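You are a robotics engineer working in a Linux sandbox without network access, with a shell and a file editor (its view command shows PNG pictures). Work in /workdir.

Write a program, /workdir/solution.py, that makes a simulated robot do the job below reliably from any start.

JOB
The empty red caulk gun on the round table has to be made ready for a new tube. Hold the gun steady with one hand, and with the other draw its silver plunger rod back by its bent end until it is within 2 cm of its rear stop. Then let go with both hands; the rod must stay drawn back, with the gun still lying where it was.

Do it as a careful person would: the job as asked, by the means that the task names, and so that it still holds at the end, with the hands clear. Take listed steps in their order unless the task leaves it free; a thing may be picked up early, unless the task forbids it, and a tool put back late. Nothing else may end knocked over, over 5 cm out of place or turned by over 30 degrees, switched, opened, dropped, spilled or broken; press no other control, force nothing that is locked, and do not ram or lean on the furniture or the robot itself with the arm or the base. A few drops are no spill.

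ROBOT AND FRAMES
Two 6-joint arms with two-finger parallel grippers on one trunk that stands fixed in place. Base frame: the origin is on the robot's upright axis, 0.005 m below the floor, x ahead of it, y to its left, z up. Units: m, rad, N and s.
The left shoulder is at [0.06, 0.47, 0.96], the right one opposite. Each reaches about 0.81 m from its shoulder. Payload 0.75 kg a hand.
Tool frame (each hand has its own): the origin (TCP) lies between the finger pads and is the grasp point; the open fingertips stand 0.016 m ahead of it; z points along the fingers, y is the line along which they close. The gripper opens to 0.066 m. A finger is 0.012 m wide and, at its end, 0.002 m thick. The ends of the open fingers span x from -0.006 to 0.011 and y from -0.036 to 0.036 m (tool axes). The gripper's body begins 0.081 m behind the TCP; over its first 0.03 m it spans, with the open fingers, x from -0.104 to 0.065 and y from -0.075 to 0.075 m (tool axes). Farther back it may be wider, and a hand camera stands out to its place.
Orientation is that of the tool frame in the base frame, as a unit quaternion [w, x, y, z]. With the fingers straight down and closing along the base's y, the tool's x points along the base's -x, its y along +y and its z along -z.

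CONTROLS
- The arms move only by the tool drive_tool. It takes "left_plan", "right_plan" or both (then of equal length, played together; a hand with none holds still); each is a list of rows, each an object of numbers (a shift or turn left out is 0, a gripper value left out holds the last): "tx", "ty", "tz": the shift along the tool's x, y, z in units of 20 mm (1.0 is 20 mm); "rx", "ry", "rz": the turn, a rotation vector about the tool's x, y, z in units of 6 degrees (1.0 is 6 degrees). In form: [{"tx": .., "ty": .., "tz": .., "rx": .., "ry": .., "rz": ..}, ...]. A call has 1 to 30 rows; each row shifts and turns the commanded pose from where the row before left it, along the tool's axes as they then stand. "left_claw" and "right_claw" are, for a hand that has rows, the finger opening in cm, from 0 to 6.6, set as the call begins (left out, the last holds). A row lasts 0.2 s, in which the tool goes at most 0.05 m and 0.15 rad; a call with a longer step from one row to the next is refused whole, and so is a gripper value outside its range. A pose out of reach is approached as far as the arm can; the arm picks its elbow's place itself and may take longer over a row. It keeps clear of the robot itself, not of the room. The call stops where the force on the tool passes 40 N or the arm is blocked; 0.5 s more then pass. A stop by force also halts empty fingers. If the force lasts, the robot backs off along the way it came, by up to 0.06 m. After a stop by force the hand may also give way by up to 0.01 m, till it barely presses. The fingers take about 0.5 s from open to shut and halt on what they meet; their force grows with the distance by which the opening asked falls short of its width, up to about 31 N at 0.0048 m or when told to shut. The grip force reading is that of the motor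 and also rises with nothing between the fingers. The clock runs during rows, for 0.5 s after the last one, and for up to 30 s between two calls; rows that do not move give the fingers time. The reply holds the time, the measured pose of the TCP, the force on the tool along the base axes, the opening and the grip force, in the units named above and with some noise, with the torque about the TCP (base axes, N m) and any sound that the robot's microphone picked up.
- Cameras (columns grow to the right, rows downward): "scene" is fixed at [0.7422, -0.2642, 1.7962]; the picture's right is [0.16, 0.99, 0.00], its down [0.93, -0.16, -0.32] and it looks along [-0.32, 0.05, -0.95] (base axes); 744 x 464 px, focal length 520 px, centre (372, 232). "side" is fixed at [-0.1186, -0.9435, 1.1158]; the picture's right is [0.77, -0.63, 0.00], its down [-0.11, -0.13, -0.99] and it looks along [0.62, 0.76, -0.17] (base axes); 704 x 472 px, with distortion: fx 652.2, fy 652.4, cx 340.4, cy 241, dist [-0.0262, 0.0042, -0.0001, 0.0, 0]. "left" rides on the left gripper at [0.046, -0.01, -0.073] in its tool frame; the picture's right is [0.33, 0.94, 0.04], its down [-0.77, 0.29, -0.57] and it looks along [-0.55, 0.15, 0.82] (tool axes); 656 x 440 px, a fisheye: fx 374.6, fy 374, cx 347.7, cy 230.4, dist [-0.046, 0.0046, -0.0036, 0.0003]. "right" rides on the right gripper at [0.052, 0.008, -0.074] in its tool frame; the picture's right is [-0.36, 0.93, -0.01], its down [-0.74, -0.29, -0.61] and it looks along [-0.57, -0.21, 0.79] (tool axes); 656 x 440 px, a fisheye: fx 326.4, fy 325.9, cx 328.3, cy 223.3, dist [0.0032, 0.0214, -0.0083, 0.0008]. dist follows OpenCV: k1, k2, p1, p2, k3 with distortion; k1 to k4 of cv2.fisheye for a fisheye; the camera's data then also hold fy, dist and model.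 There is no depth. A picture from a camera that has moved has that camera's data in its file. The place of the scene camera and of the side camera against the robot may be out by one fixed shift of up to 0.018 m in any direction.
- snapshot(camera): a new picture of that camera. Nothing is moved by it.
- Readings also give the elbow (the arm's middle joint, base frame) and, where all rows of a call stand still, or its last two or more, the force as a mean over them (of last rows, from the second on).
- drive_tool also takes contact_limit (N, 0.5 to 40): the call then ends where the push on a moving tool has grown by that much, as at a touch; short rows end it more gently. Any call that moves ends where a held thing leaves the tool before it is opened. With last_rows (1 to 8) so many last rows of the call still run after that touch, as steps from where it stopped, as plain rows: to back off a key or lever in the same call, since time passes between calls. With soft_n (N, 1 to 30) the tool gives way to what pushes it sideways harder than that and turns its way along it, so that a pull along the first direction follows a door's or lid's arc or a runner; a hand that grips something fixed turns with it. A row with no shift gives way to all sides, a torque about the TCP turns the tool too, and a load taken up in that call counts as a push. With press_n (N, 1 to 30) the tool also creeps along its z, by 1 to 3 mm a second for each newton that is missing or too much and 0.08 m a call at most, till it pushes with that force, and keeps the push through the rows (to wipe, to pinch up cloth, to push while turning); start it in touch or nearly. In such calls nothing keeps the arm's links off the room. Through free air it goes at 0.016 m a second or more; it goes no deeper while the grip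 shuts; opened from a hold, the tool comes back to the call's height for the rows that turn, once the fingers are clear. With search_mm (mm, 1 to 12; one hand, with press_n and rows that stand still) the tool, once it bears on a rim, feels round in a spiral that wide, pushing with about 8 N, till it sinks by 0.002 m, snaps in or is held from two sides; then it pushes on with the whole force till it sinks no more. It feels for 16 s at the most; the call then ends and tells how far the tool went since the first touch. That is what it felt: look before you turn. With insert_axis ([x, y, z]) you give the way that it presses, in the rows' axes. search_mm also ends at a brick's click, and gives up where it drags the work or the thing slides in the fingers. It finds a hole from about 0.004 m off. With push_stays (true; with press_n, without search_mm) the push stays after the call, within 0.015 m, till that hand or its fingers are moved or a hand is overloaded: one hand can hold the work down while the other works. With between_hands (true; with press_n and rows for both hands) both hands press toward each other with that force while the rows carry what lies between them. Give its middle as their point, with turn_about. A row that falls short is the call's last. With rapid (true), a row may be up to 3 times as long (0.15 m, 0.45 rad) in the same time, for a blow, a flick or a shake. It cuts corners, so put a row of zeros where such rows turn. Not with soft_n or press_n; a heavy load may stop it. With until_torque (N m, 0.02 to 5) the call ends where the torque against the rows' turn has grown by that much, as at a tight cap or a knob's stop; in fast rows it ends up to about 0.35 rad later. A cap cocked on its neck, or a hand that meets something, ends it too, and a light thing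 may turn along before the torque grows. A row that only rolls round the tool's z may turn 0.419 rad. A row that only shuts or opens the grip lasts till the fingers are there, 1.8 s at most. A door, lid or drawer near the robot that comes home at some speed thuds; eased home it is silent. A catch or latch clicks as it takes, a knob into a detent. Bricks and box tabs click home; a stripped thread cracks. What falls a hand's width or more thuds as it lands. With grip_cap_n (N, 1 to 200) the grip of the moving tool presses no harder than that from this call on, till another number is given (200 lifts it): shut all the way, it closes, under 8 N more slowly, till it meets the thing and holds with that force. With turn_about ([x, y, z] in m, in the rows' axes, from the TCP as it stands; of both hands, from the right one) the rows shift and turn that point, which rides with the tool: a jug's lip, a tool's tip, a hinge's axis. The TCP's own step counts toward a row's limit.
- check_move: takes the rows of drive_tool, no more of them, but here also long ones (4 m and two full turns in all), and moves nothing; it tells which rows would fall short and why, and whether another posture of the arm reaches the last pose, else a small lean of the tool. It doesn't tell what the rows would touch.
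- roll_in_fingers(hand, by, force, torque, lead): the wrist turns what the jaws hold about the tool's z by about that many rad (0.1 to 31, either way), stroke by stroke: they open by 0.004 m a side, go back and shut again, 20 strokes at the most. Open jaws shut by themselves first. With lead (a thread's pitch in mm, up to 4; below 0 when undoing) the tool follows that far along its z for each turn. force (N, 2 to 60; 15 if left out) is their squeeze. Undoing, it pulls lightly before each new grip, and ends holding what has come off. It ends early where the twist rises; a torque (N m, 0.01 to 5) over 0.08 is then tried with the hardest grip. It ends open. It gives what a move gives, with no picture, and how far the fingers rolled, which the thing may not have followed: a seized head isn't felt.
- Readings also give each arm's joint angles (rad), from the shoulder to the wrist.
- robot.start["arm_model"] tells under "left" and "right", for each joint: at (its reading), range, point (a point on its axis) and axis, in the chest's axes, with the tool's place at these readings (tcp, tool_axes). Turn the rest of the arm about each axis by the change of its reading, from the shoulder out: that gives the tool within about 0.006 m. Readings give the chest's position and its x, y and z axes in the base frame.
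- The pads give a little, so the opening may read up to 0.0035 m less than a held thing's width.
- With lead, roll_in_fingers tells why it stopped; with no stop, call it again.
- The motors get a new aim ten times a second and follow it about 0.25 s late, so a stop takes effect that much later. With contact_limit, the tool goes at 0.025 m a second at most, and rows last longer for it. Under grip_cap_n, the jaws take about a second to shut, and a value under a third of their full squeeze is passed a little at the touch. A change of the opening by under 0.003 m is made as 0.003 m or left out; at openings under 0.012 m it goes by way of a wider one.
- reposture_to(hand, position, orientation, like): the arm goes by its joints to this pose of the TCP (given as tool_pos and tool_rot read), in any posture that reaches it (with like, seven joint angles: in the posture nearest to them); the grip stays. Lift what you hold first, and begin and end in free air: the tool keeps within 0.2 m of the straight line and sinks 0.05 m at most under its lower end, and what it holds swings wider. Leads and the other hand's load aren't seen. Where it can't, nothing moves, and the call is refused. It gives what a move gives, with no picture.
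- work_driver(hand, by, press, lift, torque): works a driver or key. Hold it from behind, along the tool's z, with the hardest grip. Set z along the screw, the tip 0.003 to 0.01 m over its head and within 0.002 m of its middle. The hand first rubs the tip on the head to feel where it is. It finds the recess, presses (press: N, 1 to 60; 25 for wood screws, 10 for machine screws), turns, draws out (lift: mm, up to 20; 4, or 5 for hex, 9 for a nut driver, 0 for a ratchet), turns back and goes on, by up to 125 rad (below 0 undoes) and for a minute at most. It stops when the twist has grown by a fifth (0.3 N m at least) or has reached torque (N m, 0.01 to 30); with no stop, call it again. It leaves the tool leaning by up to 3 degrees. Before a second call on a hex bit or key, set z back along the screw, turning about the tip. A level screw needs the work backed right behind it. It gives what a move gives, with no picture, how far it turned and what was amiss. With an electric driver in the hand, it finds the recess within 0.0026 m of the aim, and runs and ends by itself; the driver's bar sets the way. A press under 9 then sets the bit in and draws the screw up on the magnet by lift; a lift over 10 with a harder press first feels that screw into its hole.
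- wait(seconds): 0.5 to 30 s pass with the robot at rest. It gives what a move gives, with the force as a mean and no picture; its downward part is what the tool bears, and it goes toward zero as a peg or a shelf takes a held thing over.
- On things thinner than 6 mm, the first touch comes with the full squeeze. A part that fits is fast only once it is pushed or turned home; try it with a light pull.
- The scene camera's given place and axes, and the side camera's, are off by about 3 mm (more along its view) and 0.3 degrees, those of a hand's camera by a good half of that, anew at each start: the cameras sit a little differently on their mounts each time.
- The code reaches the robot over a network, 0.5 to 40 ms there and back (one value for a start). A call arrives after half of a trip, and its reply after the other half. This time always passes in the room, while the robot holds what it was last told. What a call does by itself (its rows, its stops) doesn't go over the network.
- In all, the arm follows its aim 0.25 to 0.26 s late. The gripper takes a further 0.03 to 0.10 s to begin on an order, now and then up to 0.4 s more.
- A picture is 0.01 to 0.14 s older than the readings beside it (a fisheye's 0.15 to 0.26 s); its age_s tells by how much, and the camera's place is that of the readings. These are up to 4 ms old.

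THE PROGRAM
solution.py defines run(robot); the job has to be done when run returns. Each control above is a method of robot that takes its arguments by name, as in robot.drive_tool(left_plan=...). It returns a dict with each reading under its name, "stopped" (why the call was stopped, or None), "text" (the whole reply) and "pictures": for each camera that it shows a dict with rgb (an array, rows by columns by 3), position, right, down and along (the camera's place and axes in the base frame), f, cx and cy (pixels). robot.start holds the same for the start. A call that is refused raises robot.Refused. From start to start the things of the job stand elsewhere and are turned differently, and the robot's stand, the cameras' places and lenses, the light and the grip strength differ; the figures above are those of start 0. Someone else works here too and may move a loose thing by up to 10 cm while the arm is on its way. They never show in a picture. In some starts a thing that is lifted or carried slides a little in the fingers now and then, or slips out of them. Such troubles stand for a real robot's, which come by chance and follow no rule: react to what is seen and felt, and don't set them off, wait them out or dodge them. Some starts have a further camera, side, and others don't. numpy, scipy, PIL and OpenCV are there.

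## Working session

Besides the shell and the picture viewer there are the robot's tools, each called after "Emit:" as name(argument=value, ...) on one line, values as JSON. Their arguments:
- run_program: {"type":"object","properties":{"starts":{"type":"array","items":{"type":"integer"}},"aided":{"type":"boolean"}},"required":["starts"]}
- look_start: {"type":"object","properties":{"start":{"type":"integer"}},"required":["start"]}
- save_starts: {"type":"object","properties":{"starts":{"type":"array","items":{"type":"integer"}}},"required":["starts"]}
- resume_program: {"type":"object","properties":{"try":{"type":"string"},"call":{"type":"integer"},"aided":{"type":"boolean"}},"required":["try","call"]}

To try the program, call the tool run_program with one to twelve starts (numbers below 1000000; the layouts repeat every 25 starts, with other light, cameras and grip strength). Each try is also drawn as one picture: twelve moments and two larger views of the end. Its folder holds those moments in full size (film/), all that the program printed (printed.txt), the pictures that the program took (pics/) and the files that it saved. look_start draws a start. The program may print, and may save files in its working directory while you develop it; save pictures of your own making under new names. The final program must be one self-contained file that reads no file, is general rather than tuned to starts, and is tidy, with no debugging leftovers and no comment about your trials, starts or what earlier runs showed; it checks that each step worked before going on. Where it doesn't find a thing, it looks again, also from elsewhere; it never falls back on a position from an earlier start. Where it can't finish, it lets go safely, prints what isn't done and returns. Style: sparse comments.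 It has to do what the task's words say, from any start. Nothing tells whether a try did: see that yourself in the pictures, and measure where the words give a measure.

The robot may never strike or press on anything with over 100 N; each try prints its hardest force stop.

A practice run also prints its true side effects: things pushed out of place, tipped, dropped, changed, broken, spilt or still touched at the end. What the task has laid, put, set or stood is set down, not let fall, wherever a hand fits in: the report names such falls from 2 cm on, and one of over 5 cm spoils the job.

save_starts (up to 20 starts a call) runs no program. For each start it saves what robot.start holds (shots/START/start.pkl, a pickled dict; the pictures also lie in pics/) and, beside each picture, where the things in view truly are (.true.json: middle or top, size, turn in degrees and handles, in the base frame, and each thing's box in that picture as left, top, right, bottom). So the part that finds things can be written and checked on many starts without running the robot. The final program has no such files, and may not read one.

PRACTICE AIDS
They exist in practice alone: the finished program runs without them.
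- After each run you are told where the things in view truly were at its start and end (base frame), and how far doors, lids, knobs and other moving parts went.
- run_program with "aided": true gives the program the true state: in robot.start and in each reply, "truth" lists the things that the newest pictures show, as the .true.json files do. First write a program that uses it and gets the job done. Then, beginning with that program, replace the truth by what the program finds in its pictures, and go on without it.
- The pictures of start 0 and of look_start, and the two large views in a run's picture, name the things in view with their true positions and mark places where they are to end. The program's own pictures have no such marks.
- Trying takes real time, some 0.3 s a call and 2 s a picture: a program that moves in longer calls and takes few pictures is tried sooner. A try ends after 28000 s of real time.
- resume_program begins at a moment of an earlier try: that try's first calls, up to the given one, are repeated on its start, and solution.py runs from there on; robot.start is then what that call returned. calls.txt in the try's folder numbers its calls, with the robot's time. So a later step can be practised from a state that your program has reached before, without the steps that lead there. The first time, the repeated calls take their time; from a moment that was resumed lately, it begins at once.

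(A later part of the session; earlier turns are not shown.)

Emit:
run_program(starts=[200,202,203,204,205,206,207,208,209,210,211,212])

```text
start 200: the program ran to its end; ended at 74 s after 42 calls; force stops 0; side effects: none; picture: runs/021_start200/film.png
truly, at the start (base frame, m): red caulk gun middle [0.59, -0.004, 0.764], turned -39.0 degrees; red caulk gun rod middle [0.575, 0.061, 0.764], slid to 0.12 (shut 0.0, open 0.16); red caulk gun trigger middle [0.513, 0.023, 0.764], turned to -0.0 degrees (shut 0.0, open 24.0); rag bundle middle [0.687, 0.258, 0.818]; rag box middle [0.706, 0.213, 0.801], turned -81.0 degrees; trash bag roll middle [0.719, 0.164, 0.815], turned -81.0 degrees
truly, at the end (base frame, m): red caulk gun middle [0.591, -0.005, 0.764], turned -39.0 degrees; red caulk gun rod middle [0.486, 0.134, 0.764], slid to 0.0032 (shut 0.0, open 0.16); rag bundle middle [0.687, 0.258, 0.818]
truly, parts that move: red caulk gun rod slides from 0 (shut) to 160 (open) mm: 120 at the start, 3.2 to 120 on the way, 3.2 at the end; red caulk gun trigger turns from 0 (shut) to 24 (open) degrees: -0 at the start, -0 to -0 on the way, -0 at the end

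start 202: the program ran to its end; ended at 74 s after 42 calls; force stops 0; side effects: none; picture: runs/021_start202/film.png
truly, at the start (base frame, m): red caulk gun middle [0.592, -0.026, 0.763], turned -40.0 degrees; red caulk gun rod middle [0.578, 0.039, 0.763], slid to 0.12 (shut 0.0, open 0.16); rag bundle middle [0.685, 0.24, 0.816]; red caulk gun trigger middle [0.515, 0.002, 0.763], turned to -0.0 degrees (shut 0.0, open 24.0); rag box middle [0.704, 0.195, 0.797], turned -80.0 degrees; trash bag roll middle [0.718, 0.147, 0.81], turned -79.0 degrees
truly, at the end (base frame, m): red caulk gun middle [0.595, -0.028, 0.763], turned -39.0 degrees; red caulk gun rod middle [0.491, 0.111, 0.763], slid to 0.0046 (shut 0.0, open 0.16); rag bundle middle [0.685, 0.24, 0.816]
truly, parts that move: red caulk gun rod slides from 0 (shut) to 160 (open) mm: 120 at the start, 4.6 to 120 on the way, 4.6 at the end; red caulk gun trigger turns from 0 (shut) to 24 (open) degrees: -0 at the start, -0 to -0 on the way, -0 at the end

start 203: the program ran to its end; ended at 72 s after 42 calls; force stops 0; side effects: none; picture: runs/021_start203/film.png
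truly, at the start (base frame, m): red caulk gun middle [0.55, -0.033, 0.748], turned -25.0 degrees; red caulk gun rod middle [0.52, 0.027, 0.754], slid to 0.12 (shut 0.0, open 0.16); red caulk gun trigger middle [0.469, -0.024, 0.741], turned to -0.0 degrees (shut 0.0, open 24.0)
truly, at the end (base frame, m): red caulk gun middle [0.548, -0.032, 0.748], turned -26.0 degrees; red caulk gun rod middle [0.416, 0.078, 0.752], slid to 0.006 (shut 0.0, open 0.16); rag bundle middle [0.678, 0.282, 0.808]
truly, parts that move: red caulk gun rod slides from 0 (shut) to 160 (open) mm: 120 at the start, 6 to 121.6 on the way, 6 at the end; red caulk gun trigger turns from 0 (shut) to 24 (open) degrees: -0 at the start, -0 to -0 on the way, -0 at the end

start 204: the program ran to its end; ended at 74 s after 42 calls; force stops 0; side effects: none; picture: runs/021_start204/film.png
truly, at the start (base frame, m): red caulk gun middle [0.511, 0.012, 0.757], turned -35.0 degrees; red caulk gun rod middle [0.492, 0.076, 0.763], slid to 0.12 (shut 0.0, open 0.16); red caulk gun trigger middle [0.433, 0.034, 0.75], turned to -0.0 degrees (shut 0.0, open 24.0); rag bundle middle [0.64, 0.261, 0.817]; rag box middle [0.661, 0.216, 0.799], turned -78.0 degrees; trash bag roll middle [0.676, 0.168, 0.812], turned -78.0 degrees
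truly, at the end (base frame, m): red caulk gun middle [0.51, 0.015, 0.757], turned -35.0 degrees; red caulk gun rod middle [0.399, 0.142, 0.761], slid to 0.0099 (shut 0.0, open 0.16); rag bundle middle [0.64, 0.261, 0.817]; red caulk gun trigger middle [0.431, 0.037, 0.75], turned to -0.0 degrees (shut 0.0, open 24.0); rag box middle [0.661, 0.216, 0.799], turned -78.0 degrees
truly, parts that move: red caulk gun rod slides from 0 (shut) to 160 (open) mm: 120 at the start, 9.9 to 121.2 on the way, 9.9 at the end; red caulk gun trigger turns from 0 (shut) to 24 (open) degrees: -0 at the start, -0 to -0 on the way, -0 at the end

start 205: the program ran to its end; ended at 75 s after 42 calls; force stops 0; side effects: none; picture: runs/021_start205/film.png
truly, at the start (base frame, m): red caulk gun middle [0.554, -0.094, 0.756], turned -57.0 degrees; red caulk gun rod middle [0.56, -0.027, 0.756], slid to 0.12 (shut 0.0, open 0.16); red caulk gun trigger middle [0.489, -0.044, 0.756], turned to -0.0 degrees (shut 0.0, open 24.0); tape measure middle [0.645, -0.399, 0.743], turned -52.0 degrees
truly, at the end (base frame, m): red caulk gun middle [0.555, -0.093, 0.756], turned -56.0 degrees; red caulk gun rod middle [0.496, 0.071, 0.756], slid to 0.0035 (shut 0.0, open 0.16); tape measure middle [0.645, -0.399, 0.743], turned -52.0 degrees
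truly, parts that move: red caulk gun rod slides from 0 (shut) to 160 (open) mm: 120 at the start, 3.5 to 120 on the way, 3.5 at the end; red caulk gun trigger turns from 0 (shut) to 24 (open) degrees: -0 at the start, -0 to -0 on the way, -0 at the end

start 206: the program ran to its end; ended at 77 s after 42 calls; force stops 0; side effects: none; picture: runs/021_start206/film.png
truly, at the start (base frame, m): red caulk gun middle [0.506, -0.156, 0.744], turned -49.0 degrees; red caulk gun rod middle [0.503, -0.089, 0.751], slid to 0.12 (shut 0.0, open 0.16); red caulk gun trigger middle [0.436, -0.115, 0.738], turned to -0.0 degrees (shut 0.0, open 24.0)
truly, at the end (base frame, m): red caulk gun middle [0.506, -0.155, 0.744], turned -50.0 degrees; red caulk gun rod middle [0.429, -0.001, 0.748], slid to 0.0055 (shut 0.0, open 0.16); red caulk gun trigger middle [0.436, -0.114, 0.738], turned to -0.0 degrees (shut 0.0, open 24.0); tape measure middle [0.643, -0.393, 0.739], turned -48.0 degrees
truly, parts that move: red caulk gun rod slides from 0 (shut) to 160 (open) mm: 120 at the start, 4.9 to 121.1 on the way, 5.5 at the end; red caulk gun trigger turns from 0 (shut) to 24 (open) degrees: -0 at the start, -0 to -0 on the way, -0 at the end

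start 207: the program ran to its end; ended at 73 s after 42 calls; force stops 0; side effects: none; picture: runs/021_start207/film.png
truly, at the start (base frame, m): red caulk gun middle [0.533, -0.115, 0.746], turned -43.0 degrees; red caulk gun rod middle [0.522, -0.049, 0.752], slid to 0.12 (shut 0.0, open 0.16); red caulk gun trigger middle [0.458, -0.083, 0.739], turned to -0.0 degrees (shut 0.0, open 24.0); tape measure middle [0.654, -0.369, 0.739], turned -49.0 degrees; lid middle [0.798, -0.367, 0.928], turned -11.0 degrees
truly, at the end (base frame, m): red caulk gun middle [0.535, -0.116, 0.746], turned -43.0 degrees; red caulk gun rod middle [0.44, 0.028, 0.75], slid to 0.0059 (shut 0.0, open 0.16); red caulk gun trigger middle [0.46, -0.083, 0.739], turned to -0.0 degrees (shut 0.0, open 24.0)
truly, parts that move: red caulk gun rod slides from 0 (shut) to 160 (open) mm: 120 at the start, 5.9 to 122.4 on the way, 5.9 at the end; red caulk gun trigger turns from 0 (shut) to 24 (open) degrees: -0 at the start, -0 to -0 on the way, -0 at the end

start 208: the program ran to its end; ended at 73 s after 42 calls; force stops 0; side effects: none; picture: runs/021_start208/film.png
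truly, at the start (base frame, m): red caulk gun middle [0.549, -0.113, 0.759], turned -24.0 degrees; red caulk gun rod middle [0.517, -0.054, 0.759], slid to 0.12 (shut 0.0, open 0.16); red caulk gun trigger middle [0.467, -0.108, 0.759], turned to -0.0 degrees (shut 0.0, open 24.0); tape measure middle [0.66, -0.313, 0.747], turned -44.0 degrees; lid middle [0.804, -0.298, 0.938], turned -6.0 degrees; rag bundle middle [0.673, 0.206, 0.812]; trash bag roll middle [0.696, 0.113, 0.804], turned -84.0 degrees; rag box middle [0.687, 0.159, 0.791], turned -84.0 degrees; chuck key middle [0.754, -0.217, 0.737], turned 156.0 degrees; motor oil bottle middle [0.804, -0.298, 0.837], turned -6.0 degrees
truly, at the end (base frame, m): red caulk gun middle [0.547, -0.112, 0.759], turned -24.0 degrees; red caulk gun rod middle [0.413, -0.007, 0.759], slid to 0.0085 (shut 0.0, open 0.16); red caulk gun trigger middle [0.465, -0.106, 0.759], turned to -0.0 degrees (shut 0.0, open 24.0); rag bundle middle [0.673, 0.206, 0.812]
truly, parts that move: red caulk gun rod slides from 0 (shut) to 160 (open) mm: 120 at the start, 8.5 to 120.1 on the way, 8.5 at the end; red caulk gun trigger turns from 0 (shut) to 24 (open) degrees: -0 at the start, -0 to -0 on the way, -0 at the end

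start 209: the program ran to its end; ended at 81 s after 46 calls; force stops 0; side effects: none; picture: runs/021_start209/film.png
truly, at the start (base frame, m): red caulk gun middle [0.52, -0.188, 0.765], turned 26.0 degrees; red caulk gun rod middle [0.454, -0.174, 0.765], slid to 0.12 (shut 0.0, open 0.16); red caulk gun trigger middle [0.462, -0.247, 0.765], turned to -0.0 degrees (shut 0.0, open 24.0); tape measure middle [0.581, -0.371, 0.752], turned -49.0 degrees; lid middle [0.725, -0.37, 0.941], turned -11.0 degrees; trash bag roll middle [0.657, 0.049, 0.81], turned -89.0 degrees; rag bundle middle [0.642, 0.145, 0.818]; rag box middle [0.652, 0.097, 0.798], turned -89.0 degrees; motor oil bottle middle [0.725, -0.37, 0.842], turned -11.0 degrees
truly, at the end (base frame, m): red caulk gun middle [0.52, -0.188, 0.765], turned 26.0 degrees; red caulk gun rod middle [0.355, -0.222, 0.765], slid to 0.0094 (shut 0.0, open 0.16); red caulk gun trigger middle [0.463, -0.246, 0.765], turned to -0.0 degrees (shut 0.0, open 24.0); tape measure middle [0.581, -0.371, 0.752], turned -49.0 degrees; lid middle [0.725, -0.37, 0.941], turned -11.0 degrees; rag bundle middle [0.642, 0.145, 0.818]
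truly, parts that move: red caulk gun rod slides from 0 (shut) to 160 (open) mm: 120 at the start, 6 to 120 on the way, 9.4 at the end; red caulk gun trigger turns from 0 (shut) to 24 (open) degrees: -0 at the start, -0 to -0 on the way, -0 at the end

start 210: the program ran to its end; ended at 82 s after 46 calls; force stops 0; side effects: none; picture: runs/021_start210/film.png
truly, at the start (base frame, m): red caulk gun middle [0.565, -0.091, 0.758], turned 39.0 degrees; red caulk gun rod middle [0.498, -0.092, 0.758], slid to 0.12 (shut 0.0, open 0.16); red caulk gun trigger middle [0.523, -0.161, 0.758], turned to -0.0 degrees (shut 0.0, open 24.0); tape measure middle [0.658, -0.265, 0.746], turned -41.0 degrees; lid middle [0.8, -0.242, 0.944], turned -3.0 degrees
truly, at the end (base frame, m): red caulk gun middle [0.565, -0.093, 0.758], turned 39.0 degrees; red caulk gun rod middle [0.411, -0.165, 0.758], slid to 0.0083 (shut 0.0, open 0.16); red caulk gun trigger middle [0.522, -0.163, 0.758], turned to -0.0 degrees (shut 0.0, open 24.0); rag bundle middle [0.639, 0.254, 0.811]
truly, parts that move: red caulk gun rod slides from 0 (shut) to 160 (open) mm: 120 at the start, 8.2 to 122.3 on the way, 8.3 at the end; red caulk gun trigger turns from 0 (shut) to 24 (open) degrees: -0 at the start, -0 to -0 on the way, -0 at the end

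start 211: the program ran to its end; ended at 77 s after 42 calls; force stops 0; side effects: none; picture: runs/021_start211/film.png
truly, at the start (base frame, m): red caulk gun middle [0.586, -0.143, 0.759], turned -51.0 degrees; red caulk gun rod middle [0.586, -0.076, 0.759], slid to 0.12 (shut 0.0, open 0.16); red caulk gun trigger middle [0.517, -0.1, 0.759], turned to -0.0 degrees (shut 0.0, open 24.0); rag bundle middle [0.712, 0.145, 0.812]; rag box middle [0.721, 0.097, 0.788], turned -88.0 degrees; trash bag roll middle [0.727, 0.052, 0.8], turned -88.0 degrees
truly, at the end (base frame, m): red caulk gun middle [0.587, -0.142, 0.759], turned -51.0 degrees; red caulk gun rod middle [0.513, 0.016, 0.759], slid to 0.0037 (shut 0.0, open 0.16); red caulk gun trigger middle [0.517, -0.099, 0.759], turned to -0.0 degrees (shut 0.0, open 24.0)
truly, parts that move: red caulk gun rod slides from 0 (shut) to 160 (open) mm: 120 at the start, 3.7 to 120 on the way, 3.7 at the end; red caulk gun trigger turns from 0 (shut) to 24 (open) degrees: -0 at the start, -0 to -0 on the way, -0 at the end

start 212: the program ran to its end; ended at 71 s after 42 calls; force stops 0; side effects: none; picture: runs/021_start212/film.png
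truly, at the start (base frame, m): red caulk gun middle [0.552, -0.145, 0.763], turned -31.0 degrees; red caulk gun rod middle [0.528, -0.082, 0.763], slid to 0.12 (shut 0.0, open 0.16); red caulk gun trigger middle [0.472, -0.128, 0.763], turned to -0.0 degrees (shut 0.0, open 24.0); tape measure middle [0.663, -0.356, 0.751], turned -43.0 degrees; rag bundle middle [0.668, 0.163, 0.816]; trash bag roll middle [0.693, 0.069, 0.807], turned -83.0 degrees; rag box middle [0.683, 0.116, 0.794], turned -83.0 degrees; lid middle [0.806, -0.34, 0.939], turned -5.0 degrees; chuck key middle [0.755, -0.259, 0.741], turned 157.0 degrees
truly, at the end (base frame, m): red caulk gun middle [0.551, -0.145, 0.763], turned -32.0 degrees; red caulk gun rod middle [0.426, -0.018, 0.763], slid to 0.0 (shut 0.0, open 0.16); red caulk gun trigger middle [0.471, -0.127, 0.763], turned to -0.0 degrees (shut 0.0, open 24.0); tape measure middle [0.663, -0.356, 0.751], turned -43.0 degrees
truly, parts that move: red caulk gun rod slides from 0 (shut) to 160 (open) mm: 120 at the start, -0 to 120 on the way, 0 at the end; red caulk gun trigger turns from 0 (shut) to 24 (open) degrees: -0 at the start, -0 to -0 on the way, -0 at the end
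```

Emit:
run_program(starts=[213,214,215,216,217,218,220,221,222,223,224,244])

```text
start 213: the program ran to its end; ended at 70 s after 42 calls; force stops 0; side effects: none; picture: runs/022_start213/film.png
truly, at the start (base frame, m): red caulk gun middle [0.555, -0.102, 0.749], turned -53.0 degrees; red caulk gun rod middle [0.556, -0.035, 0.749], slid to 0.12 (shut 0.0, open 0.16); red caulk gun trigger middle [0.487, -0.058, 0.749], turned to -0.0 degrees (shut 0.0, open 24.0); tape measure middle [0.691, -0.296, 0.736], turned -44.0 degrees
truly, at the end (base frame, m): red caulk gun middle [0.556, -0.101, 0.749], turned -52.0 degrees; red caulk gun rod middle [0.486, 0.057, 0.749], slid to 0.0042 (shut 0.0, open 0.16); red caulk gun trigger middle [0.487, -0.057, 0.749], turned to -0.0 degrees (shut 0.0, open 24.0)
truly, parts that move: red caulk gun rod slides from 0 (shut) to 160 (open) mm: 120 at the start, 4.2 to 120 on the way, 4.2 at the end; red caulk gun trigger turns from 0 (shut) to 24 (open) degrees: -0 at the start, -0 to -0 on the way, -0 at the end

start 214: the program ran to its end; ended at 165 s after 85 calls; force stops 0; side effects: none; picture: runs/022_start214/film.png
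truly, at the start (base frame, m): red caulk gun middle [0.541, -0.175, 0.754], turned 33.0 degrees; red caulk gun rod middle [0.474, -0.169, 0.754], slid to 0.12 (shut 0.0, open 0.16); red caulk gun trigger middle [0.491, -0.24, 0.754], turned to -0.0 degrees (shut 0.0, open 24.0); lid middle [0.738, -0.354, 0.95], turned -12.0 degrees; tape measure middle [0.594, -0.353, 0.743], turned -50.0 degrees; trash bag roll middle [0.676, 0.066, 0.799], turned -90.0 degrees; rag bundle middle [0.662, 0.162, 0.807]; rag box middle [0.671, 0.114, 0.786], turned -90.0 degrees; motor oil bottle middle [0.738, -0.354, 0.841], turned -12.0 degrees
truly, at the end (base frame, m): red caulk gun middle [0.543, -0.166, 0.754], turned 34.0 degrees; red caulk gun rod middle [0.382, -0.226, 0.754], slid to 0.0059 (shut 0.0, open 0.16); red caulk gun trigger middle [0.495, -0.232, 0.754], turned to -0.0 degrees (shut 0.0, open 24.0); tape measure middle [0.594, -0.353, 0.743], turned -50.0 degrees; lid middle [0.738, -0.354, 0.95], turned -12.0 degrees
truly, parts that move: red caulk gun rod slides from 0 (shut) to 160 (open) mm: 120 at the start, 3.2 to 120.1 on the way, 5.9 at the end; red caulk gun trigger turns from 0 (shut) to 24 (open) degrees: -0 at the start, -0 to -0 on the way, -0 at the end

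start 215: the program ran to its end; ended at 69 s after 42 calls; force stops 0; side effects: none; picture: runs/022_start215/film.png
truly, at the start (base frame, m): red caulk gun middle [0.573, -0.019, 0.757], turned -34.0 degrees; red caulk gun rod middle [0.552, 0.045, 0.757], slid to 0.12 (shut 0.0, open 0.16); red caulk gun trigger middle [0.494, 0.002, 0.757], turned to -0.0 degrees (shut 0.0, open 24.0); rag bundle middle [0.698, 0.228, 0.81]; trash bag roll middle [0.723, 0.137, 0.799], turned -82.0 degrees; rag box middle [0.712, 0.181, 0.786], turned -82.0 degrees
truly, at the end (base frame, m): red caulk gun middle [0.574, -0.019, 0.757], turned -34.0 degrees; red caulk gun rod middle [0.456, 0.11, 0.757], slid to 0.0028 (shut 0.0, open 0.16)
truly, parts that move: red caulk gun rod slides from 0 (shut) to 160 (open) mm: 120 at the start, 2.8 to 120.6 on the way, 2.8 at the end; red caulk gun trigger turns from 0 (shut) to 24 (open) degrees: -0 at the start, -0 to -0 on the way, -0 at the end

start 216: the program ran to its end; ended at 71 s after 42 calls; force stops 0; side effects: none; picture: runs/022_start216/film.png
truly, at the start (base frame, m): red caulk gun middle [0.517, -0.102, 0.755], turned -39.0 degrees; red caulk gun rod middle [0.502, -0.037, 0.762], slid to 0.12 (shut 0.0, open 0.16); red caulk gun trigger middle [0.441, -0.074, 0.749], turned to -0.0 degrees (shut 0.0, open 24.0); rag bundle middle [0.677, 0.174, 0.815]; rag box middle [0.689, 0.127, 0.79], turned -84.0 degrees; trash bag roll middle [0.698, 0.083, 0.802], turned -84.0 degrees; tape measure middle [0.663, -0.345, 0.75], turned -44.0 degrees
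truly, at the end (base frame, m): red caulk gun middle [0.517, -0.101, 0.755], turned -40.0 degrees; red caulk gun rod middle [0.415, 0.038, 0.759], slid to 0.0049 (shut 0.0, open 0.16); red caulk gun trigger middle [0.441, -0.073, 0.749], turned to -0.0 degrees (shut 0.0, open 24.0); tape measure middle [0.663, -0.345, 0.75], turned -44.0 degrees
truly, parts that move: red caulk gun rod slides from 0 (shut) to 160 (open) mm: 120 at the start, 4.9 to 121.3 on the way, 4.9 at the end; red caulk gun trigger turns from 0 (shut) to 24 (open) degrees: -0 at the start, -0 to -0 on the way, -0 at the end

start 217: the program ran to its end; ended at 78 s after 44 calls; force stops 0; side effects: none; picture: runs/022_start217/film.png
truly, at the start (base frame, m): red caulk gun middle [0.558, -0.114, 0.753], turned -19.0 degrees; red caulk gun rod middle [0.522, -0.057, 0.753], slid to 0.12 (shut 0.0, open 0.16); red caulk gun trigger middle [0.476, -0.114, 0.753], turned to -0.0 degrees (shut 0.0, open 24.0); tape measure middle [0.639, -0.35, 0.741], turned -49.0 degrees; rag bundle middle [0.694, 0.166, 0.807]; trash bag roll middle [0.712, 0.068, 0.802], turned -89.0 degrees
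truly, at the end (base frame, m): red caulk gun middle [0.557, -0.108, 0.753], turned -18.0 degrees; red caulk gun rod middle [0.416, -0.018, 0.753], slid to 0.0112 (shut 0.0, open 0.16); red caulk gun trigger middle [0.475, -0.11, 0.753], turned to -0.0 degrees (shut 0.0, open 24.0); tape measure middle [0.639, -0.35, 0.741], turned -49.0 degrees
truly, parts that move: red caulk gun rod slides from 0 (shut) to 160 (open) mm: 120 at the start, 11.2 to 123.9 on the way, 11.2 at the end; red caulk gun trigger turns from 0 (shut) to 24 (open) degrees: -0 at the start, -0 to -0 on the way, -0 at the end

start 218: the program ran to its end; ended at 72 s after 42 calls; force stops 0; side effects: none; picture: runs/022_start218/film.png
truly, at the start (base frame, m): red caulk gun middle [0.534, -0.022, 0.757], turned -44.0 degrees; red caulk gun rod middle [0.526, 0.045, 0.757], slid to 0.12 (shut 0.0, open 0.16); red caulk gun trigger middle [0.46, 0.013, 0.757], turned to -0.0 degrees (shut 0.0, open 24.0); rag bundle middle [0.611, 0.265, 0.811]; trash bag roll middle [0.646, 0.172, 0.806], turned -79.0 degrees; rag box middle [0.631, 0.22, 0.792], turned -79.0 degrees; tape measure middle [0.648, -0.253, 0.745], turned -39.0 degrees
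truly, at the end (base frame, m): red caulk gun middle [0.534, -0.021, 0.757], turned -45.0 degrees; red caulk gun rod middle [0.444, 0.126, 0.757], slid to 0.0062 (shut 0.0, open 0.16); rag bundle middle [0.611, 0.265, 0.811]; rag box middle [0.631, 0.22, 0.792], turned -79.0 degrees; trash bag roll middle [0.646, 0.172, 0.806], turned -79.0 degrees
truly, parts that move: red caulk gun rod slides from 0 (shut) to 160 (open) mm: 120 at the start, 6.2 to 121 on the way, 6.2 at the end; red caulk gun trigger turns from 0 (shut) to 24 (open) degrees: -0 at the start, -0 to -0 on the way, -0 at the end

start 220: the program ran to its end; ended at 73 s after 42 calls; force stops 0; side effects: none; picture: runs/022_start220/film.png
truly, at the start (base frame, m): red caulk gun middle [0.554, -0.081, 0.759], turned -49.0 degrees; red caulk gun rod middle [0.551, -0.014, 0.759], slid to 0.12 (shut 0.0, open 0.16); red caulk gun trigger middle [0.483, -0.041, 0.759], turned to -0.0 degrees (shut 0.0, open 24.0); rag bundle middle [0.669, 0.207, 0.812]
truly, at the end (base frame, m): red caulk gun middle [0.554, -0.079, 0.759], turned -49.0 degrees; red caulk gun rod middle [0.473, 0.079, 0.759], slid to 0.0001 (shut 0.0, open 0.16); rag bundle middle [0.669, 0.207, 0.812]
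truly, parts that move: red caulk gun rod slides from 0 (shut) to 160 (open) mm: 120 at the start, 0.1 to 120 on the way, 0.1 at the end; red caulk gun trigger turns from 0 (shut) to 24 (open) degrees: -0 at the start, -0 to -0 on the way, -0 at the end

start 221: the program ran to its end; ended at 72 s after 42 calls; force stops 0; side effects: none; picture: runs/022_start221/film.png
truly, at the start (base frame, m): red caulk gun middle [0.58, -0.021, 0.761], turned 72.0 degrees; red caulk gun rod middle [0.524, -0.058, 0.761], slid to 0.12 (shut 0.0, open 0.16); red caulk gun trigger middle [0.582, -0.103, 0.761], turned to -0.0 degrees (shut 0.0, open 24.0); tape measure middle [0.692, -0.195, 0.748], turned -38.0 degrees; lid middle [0.833, -0.167, 0.944], turned 0.0 degrees; motor oil bottle middle [0.833, -0.167, 0.841], turned 0.0 degrees; chuck key middle [0.776, -0.091, 0.739], turned 162.0 degrees
truly, at the end (base frame, m): red caulk gun middle [0.577, -0.023, 0.761], turned 72.0 degrees; red caulk gun rod middle [0.484, -0.172, 0.761], slid to 0.0021 (shut 0.0, open 0.16); rag bundle middle [0.656, 0.323, 0.814]
truly, parts that move: red caulk gun rod slides from 0 (shut) to 160 (open) mm: 120 at the start, 2.1 to 120 on the way, 2.1 at the end; red caulk gun trigger turns from 0 (shut) to 24 (open) degrees: -0 at the start, -0 to -0 on the way, -0 at the end

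start 222: the program ran to its end; ended at 76 s after 42 calls; force stops 0; side effects: none; picture: runs/022_start222/film.png
truly, at the start (base frame, m): red caulk gun middle [0.513, -0.142, 0.752], turned 39.0 degrees; red caulk gun rod middle [0.446, -0.143, 0.752], slid to 0.12 (shut 0.0, open 0.16); red caulk gun trigger middle [0.47, -0.212, 0.752], turned to -0.0 degrees (shut 0.0, open 24.0); trash bag roll middle [0.623, 0.137, 0.793], turned -81.0 degrees; rag box middle [0.612, 0.18, 0.781], turned -81.0 degrees; rag bundle middle [0.597, 0.227, 0.805]; tape measure middle [0.609, -0.293, 0.742], turned -41.0 degrees; lid middle [0.751, -0.271, 0.93], turned -3.0 degrees
truly, at the end (base frame, m): red caulk gun middle [0.513, -0.143, 0.752], turned 39.0 degrees; red caulk gun rod middle [0.359, -0.212, 0.752], slid to 0.0088 (shut 0.0, open 0.16); red caulk gun trigger middle [0.47, -0.212, 0.752], turned to -0.0 degrees (shut 0.0, open 24.0); rag bundle middle [0.597, 0.227, 0.805]; tape measure middle [0.609, -0.293, 0.742], turned -41.0 degrees; rag box middle [0.612, 0.18, 0.781], turned -81.0 degrees
truly, parts that move: red caulk gun rod slides from 0 (shut) to 160 (open) mm: 120 at the start, 5.3 to 121.1 on the way, 8.8 at the end; red caulk gun trigger turns from 0 (shut) to 24 (open) degrees: -0 at the start, -0 to -0 on the way, -0 at the end

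start 223: the program ran to its end; ended at 74 s after 44 calls; force stops 0; side effects: none; picture: runs/022_start223/film.png
truly, at the start (base frame, m): red caulk gun middle [0.506, -0.09, 0.759], turned 108.0 degrees; red caulk gun rod middle [0.483, -0.153, 0.759], slid to 0.12 (shut 0.0, open 0.16); tape measure middle [0.604, -0.346, 0.748], turned -49.0 degrees; red caulk gun trigger middle [0.556, -0.155, 0.759], turned to -0.0 degrees (shut 0.0, open 24.0); trash bag roll middle [0.675, 0.074, 0.805], turned -89.0 degrees; rag bundle middle [0.659, 0.17, 0.812]; rag box middle [0.67, 0.122, 0.792], turned -89.0 degrees; lid middle [0.748, -0.344, 0.93], turned -11.0 degrees; chuck key middle [0.705, -0.259, 0.737], turned 151.0 degrees; motor oil bottle middle [0.748, -0.344, 0.833], turned -11.0 degrees
truly, at the end (base frame, m): red caulk gun middle [0.501, -0.094, 0.759], turned 106.0 degrees; red caulk gun rod middle [0.508, -0.269, 0.759], slid to 0.0024 (shut 0.0, open 0.16); tape measure middle [0.604, -0.346, 0.748], turned -49.0 degrees; red caulk gun trigger middle [0.548, -0.161, 0.759], turned to -0.0 degrees (shut 0.0, open 24.0); lid middle [0.748, -0.344, 0.93], turned -11.0 degrees
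truly, parts that move: red caulk gun rod slides from 0 (shut) to 160 (open) mm: 120 at the start, 2.4 to 121.7 on the way, 2.4 at the end; red caulk gun trigger turns from 0 (shut) to 24 (open) degrees: -0 at the start, -0 to -0 on the way, -0 at the end

start 224: the program ran to its end; ended at 72 s after 42 calls; force stops 0; side effects: none; picture: runs/022_start224/film.png
truly, at the start (base frame, m): red caulk gun middle [0.514, -0.087, 0.754], turned -63.0 degrees; red caulk gun rod middle [0.527, -0.021, 0.754], slid to 0.12 (shut 0.0, open 0.16); red caulk gun trigger middle [0.455, -0.03, 0.754], turned to -0.0 degrees (shut 0.0, open 24.0); rag bundle middle [0.661, 0.18, 0.807]; trash bag roll middle [0.684, 0.086, 0.8], turned -84.0 degrees; rag box middle [0.675, 0.133, 0.787], turned -85.0 degrees
truly, at the end (base frame, m): red caulk gun middle [0.513, -0.085, 0.754], turned -63.0 degrees; red caulk gun rod middle [0.474, 0.085, 0.754], slid to 0.0034 (shut 0.0, open 0.16); tape measure middle [0.644, -0.339, 0.743], turned -45.0 degrees; rag bundle middle [0.661, 0.18, 0.807]
truly, parts that move: red caulk gun rod slides from 0 (shut) to 160 (open) mm: 120 at the start, 3.4 to 120.3 on the way, 3.4 at the end; red caulk gun trigger turns from 0 (shut) to 24 (open) degrees: -0 at the start, -0 to -0 on the way, -0 at the end

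start 244: the program ran to its end; ended at 74 s after 42 calls; force stops 0; side effects: none; picture: runs/022_start244/film.png
truly, at the start (base frame, m): red caulk gun middle [0.564, 0.011, 0.767], turned 130.0 degrees; red caulk gun rod middle [0.566, -0.056, 0.767], slid to 0.12 (shut 0.0, open 0.16); tape measure middle [0.655, -0.279, 0.754], turned -45.0 degrees; red caulk gun trigger middle [0.635, -0.031, 0.767], turned to -0.0 degrees (shut 0.0, open 24.0); rag bundle middle [0.672, 0.239, 0.82]; trash bag roll middle [0.698, 0.142, 0.817], turned -85.0 degrees; rag box middle [0.688, 0.193, 0.804], turned -85.0 degrees; lid middle [0.798, -0.266, 0.963], turned -7.0 degrees
truly, at the end (base frame, m): red caulk gun middle [0.566, 0.009, 0.767], turned 129.0 degrees; red caulk gun rod middle [0.638, -0.145, 0.767], slid to 0.0074 (shut 0.0, open 0.16); rag bundle middle [0.672, 0.239, 0.82]
truly, parts that move: red caulk gun rod slides from 0 (shut) to 160 (open) mm: 120 at the start, 7.4 to 121.7 on the way, 7.4 at the end; red caulk gun trigger turns from 0 (shut) to 24 (open) degrees: -0 at the start, -0 to -0 on the way, -0 at the end
```

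```bash
cd /workdir; wc -c runs/02[0-2]_*/printed.txt | tail -30; python -c "
import random
random.seed(7)
for L in ([9,14,19,23,12,3,22,10,17,21,4,6],[0,1,2,5,7,8,11,13,15,16,18,20],[24,14,19,23,9,22,17,10,21,3,12,14]):
    print([random.randrange(100,39000)*25+l for l in L])"
```

```text
0 runs/020_start201/printed.txt
0 runs/020_start219/printed.txt
0 runs/021_start200/printed.txt
0 runs/021_start202/printed.txt
0 runs/021_start203/printed.txt
0 runs/021_start204/printed.txt
0 runs/021_start205/printed.txt
0 runs/021_start206/printed.txt
0 runs/021_start207/printed.txt
0 runs/021_start208/printed.txt
0 runs/021_start209/printed.txt
0 runs/021_start210/printed.txt
0 runs/021_start211/printed.txt
0 runs/021_start212/printed.txt
0 runs/022_start213/printed.txt
0 runs/022_start214/printed.txt
0 runs/022_start215/printed.txt
0 runs/022_start216/printed.txt
0 runs/022_start217/printed.txt
0 runs/022_start218/printed.txt
0 runs/022_start220/printed.txt
0 runs/022_start221/printed.txt
0 runs/022_start222/printed.txt
0 runs/022_start223/printed.txt
0 runs/022_start224/printed.txt
0 runs/022_start244/printed.txt
0 total
[533059, 249664, 649394, 81623, 121187, 880478, 156722, 601635, 957342, 97546, 833879, 354256]
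[63925, 143301, 712977, 687630, 116957, 396808, 151111, 905338, 698040, 99341, 928943, 205345]
[368274, 957689, 103869, 948048, 961859, 652422, 83742, 364710, 78821, 914528, 220687, 476989]
```

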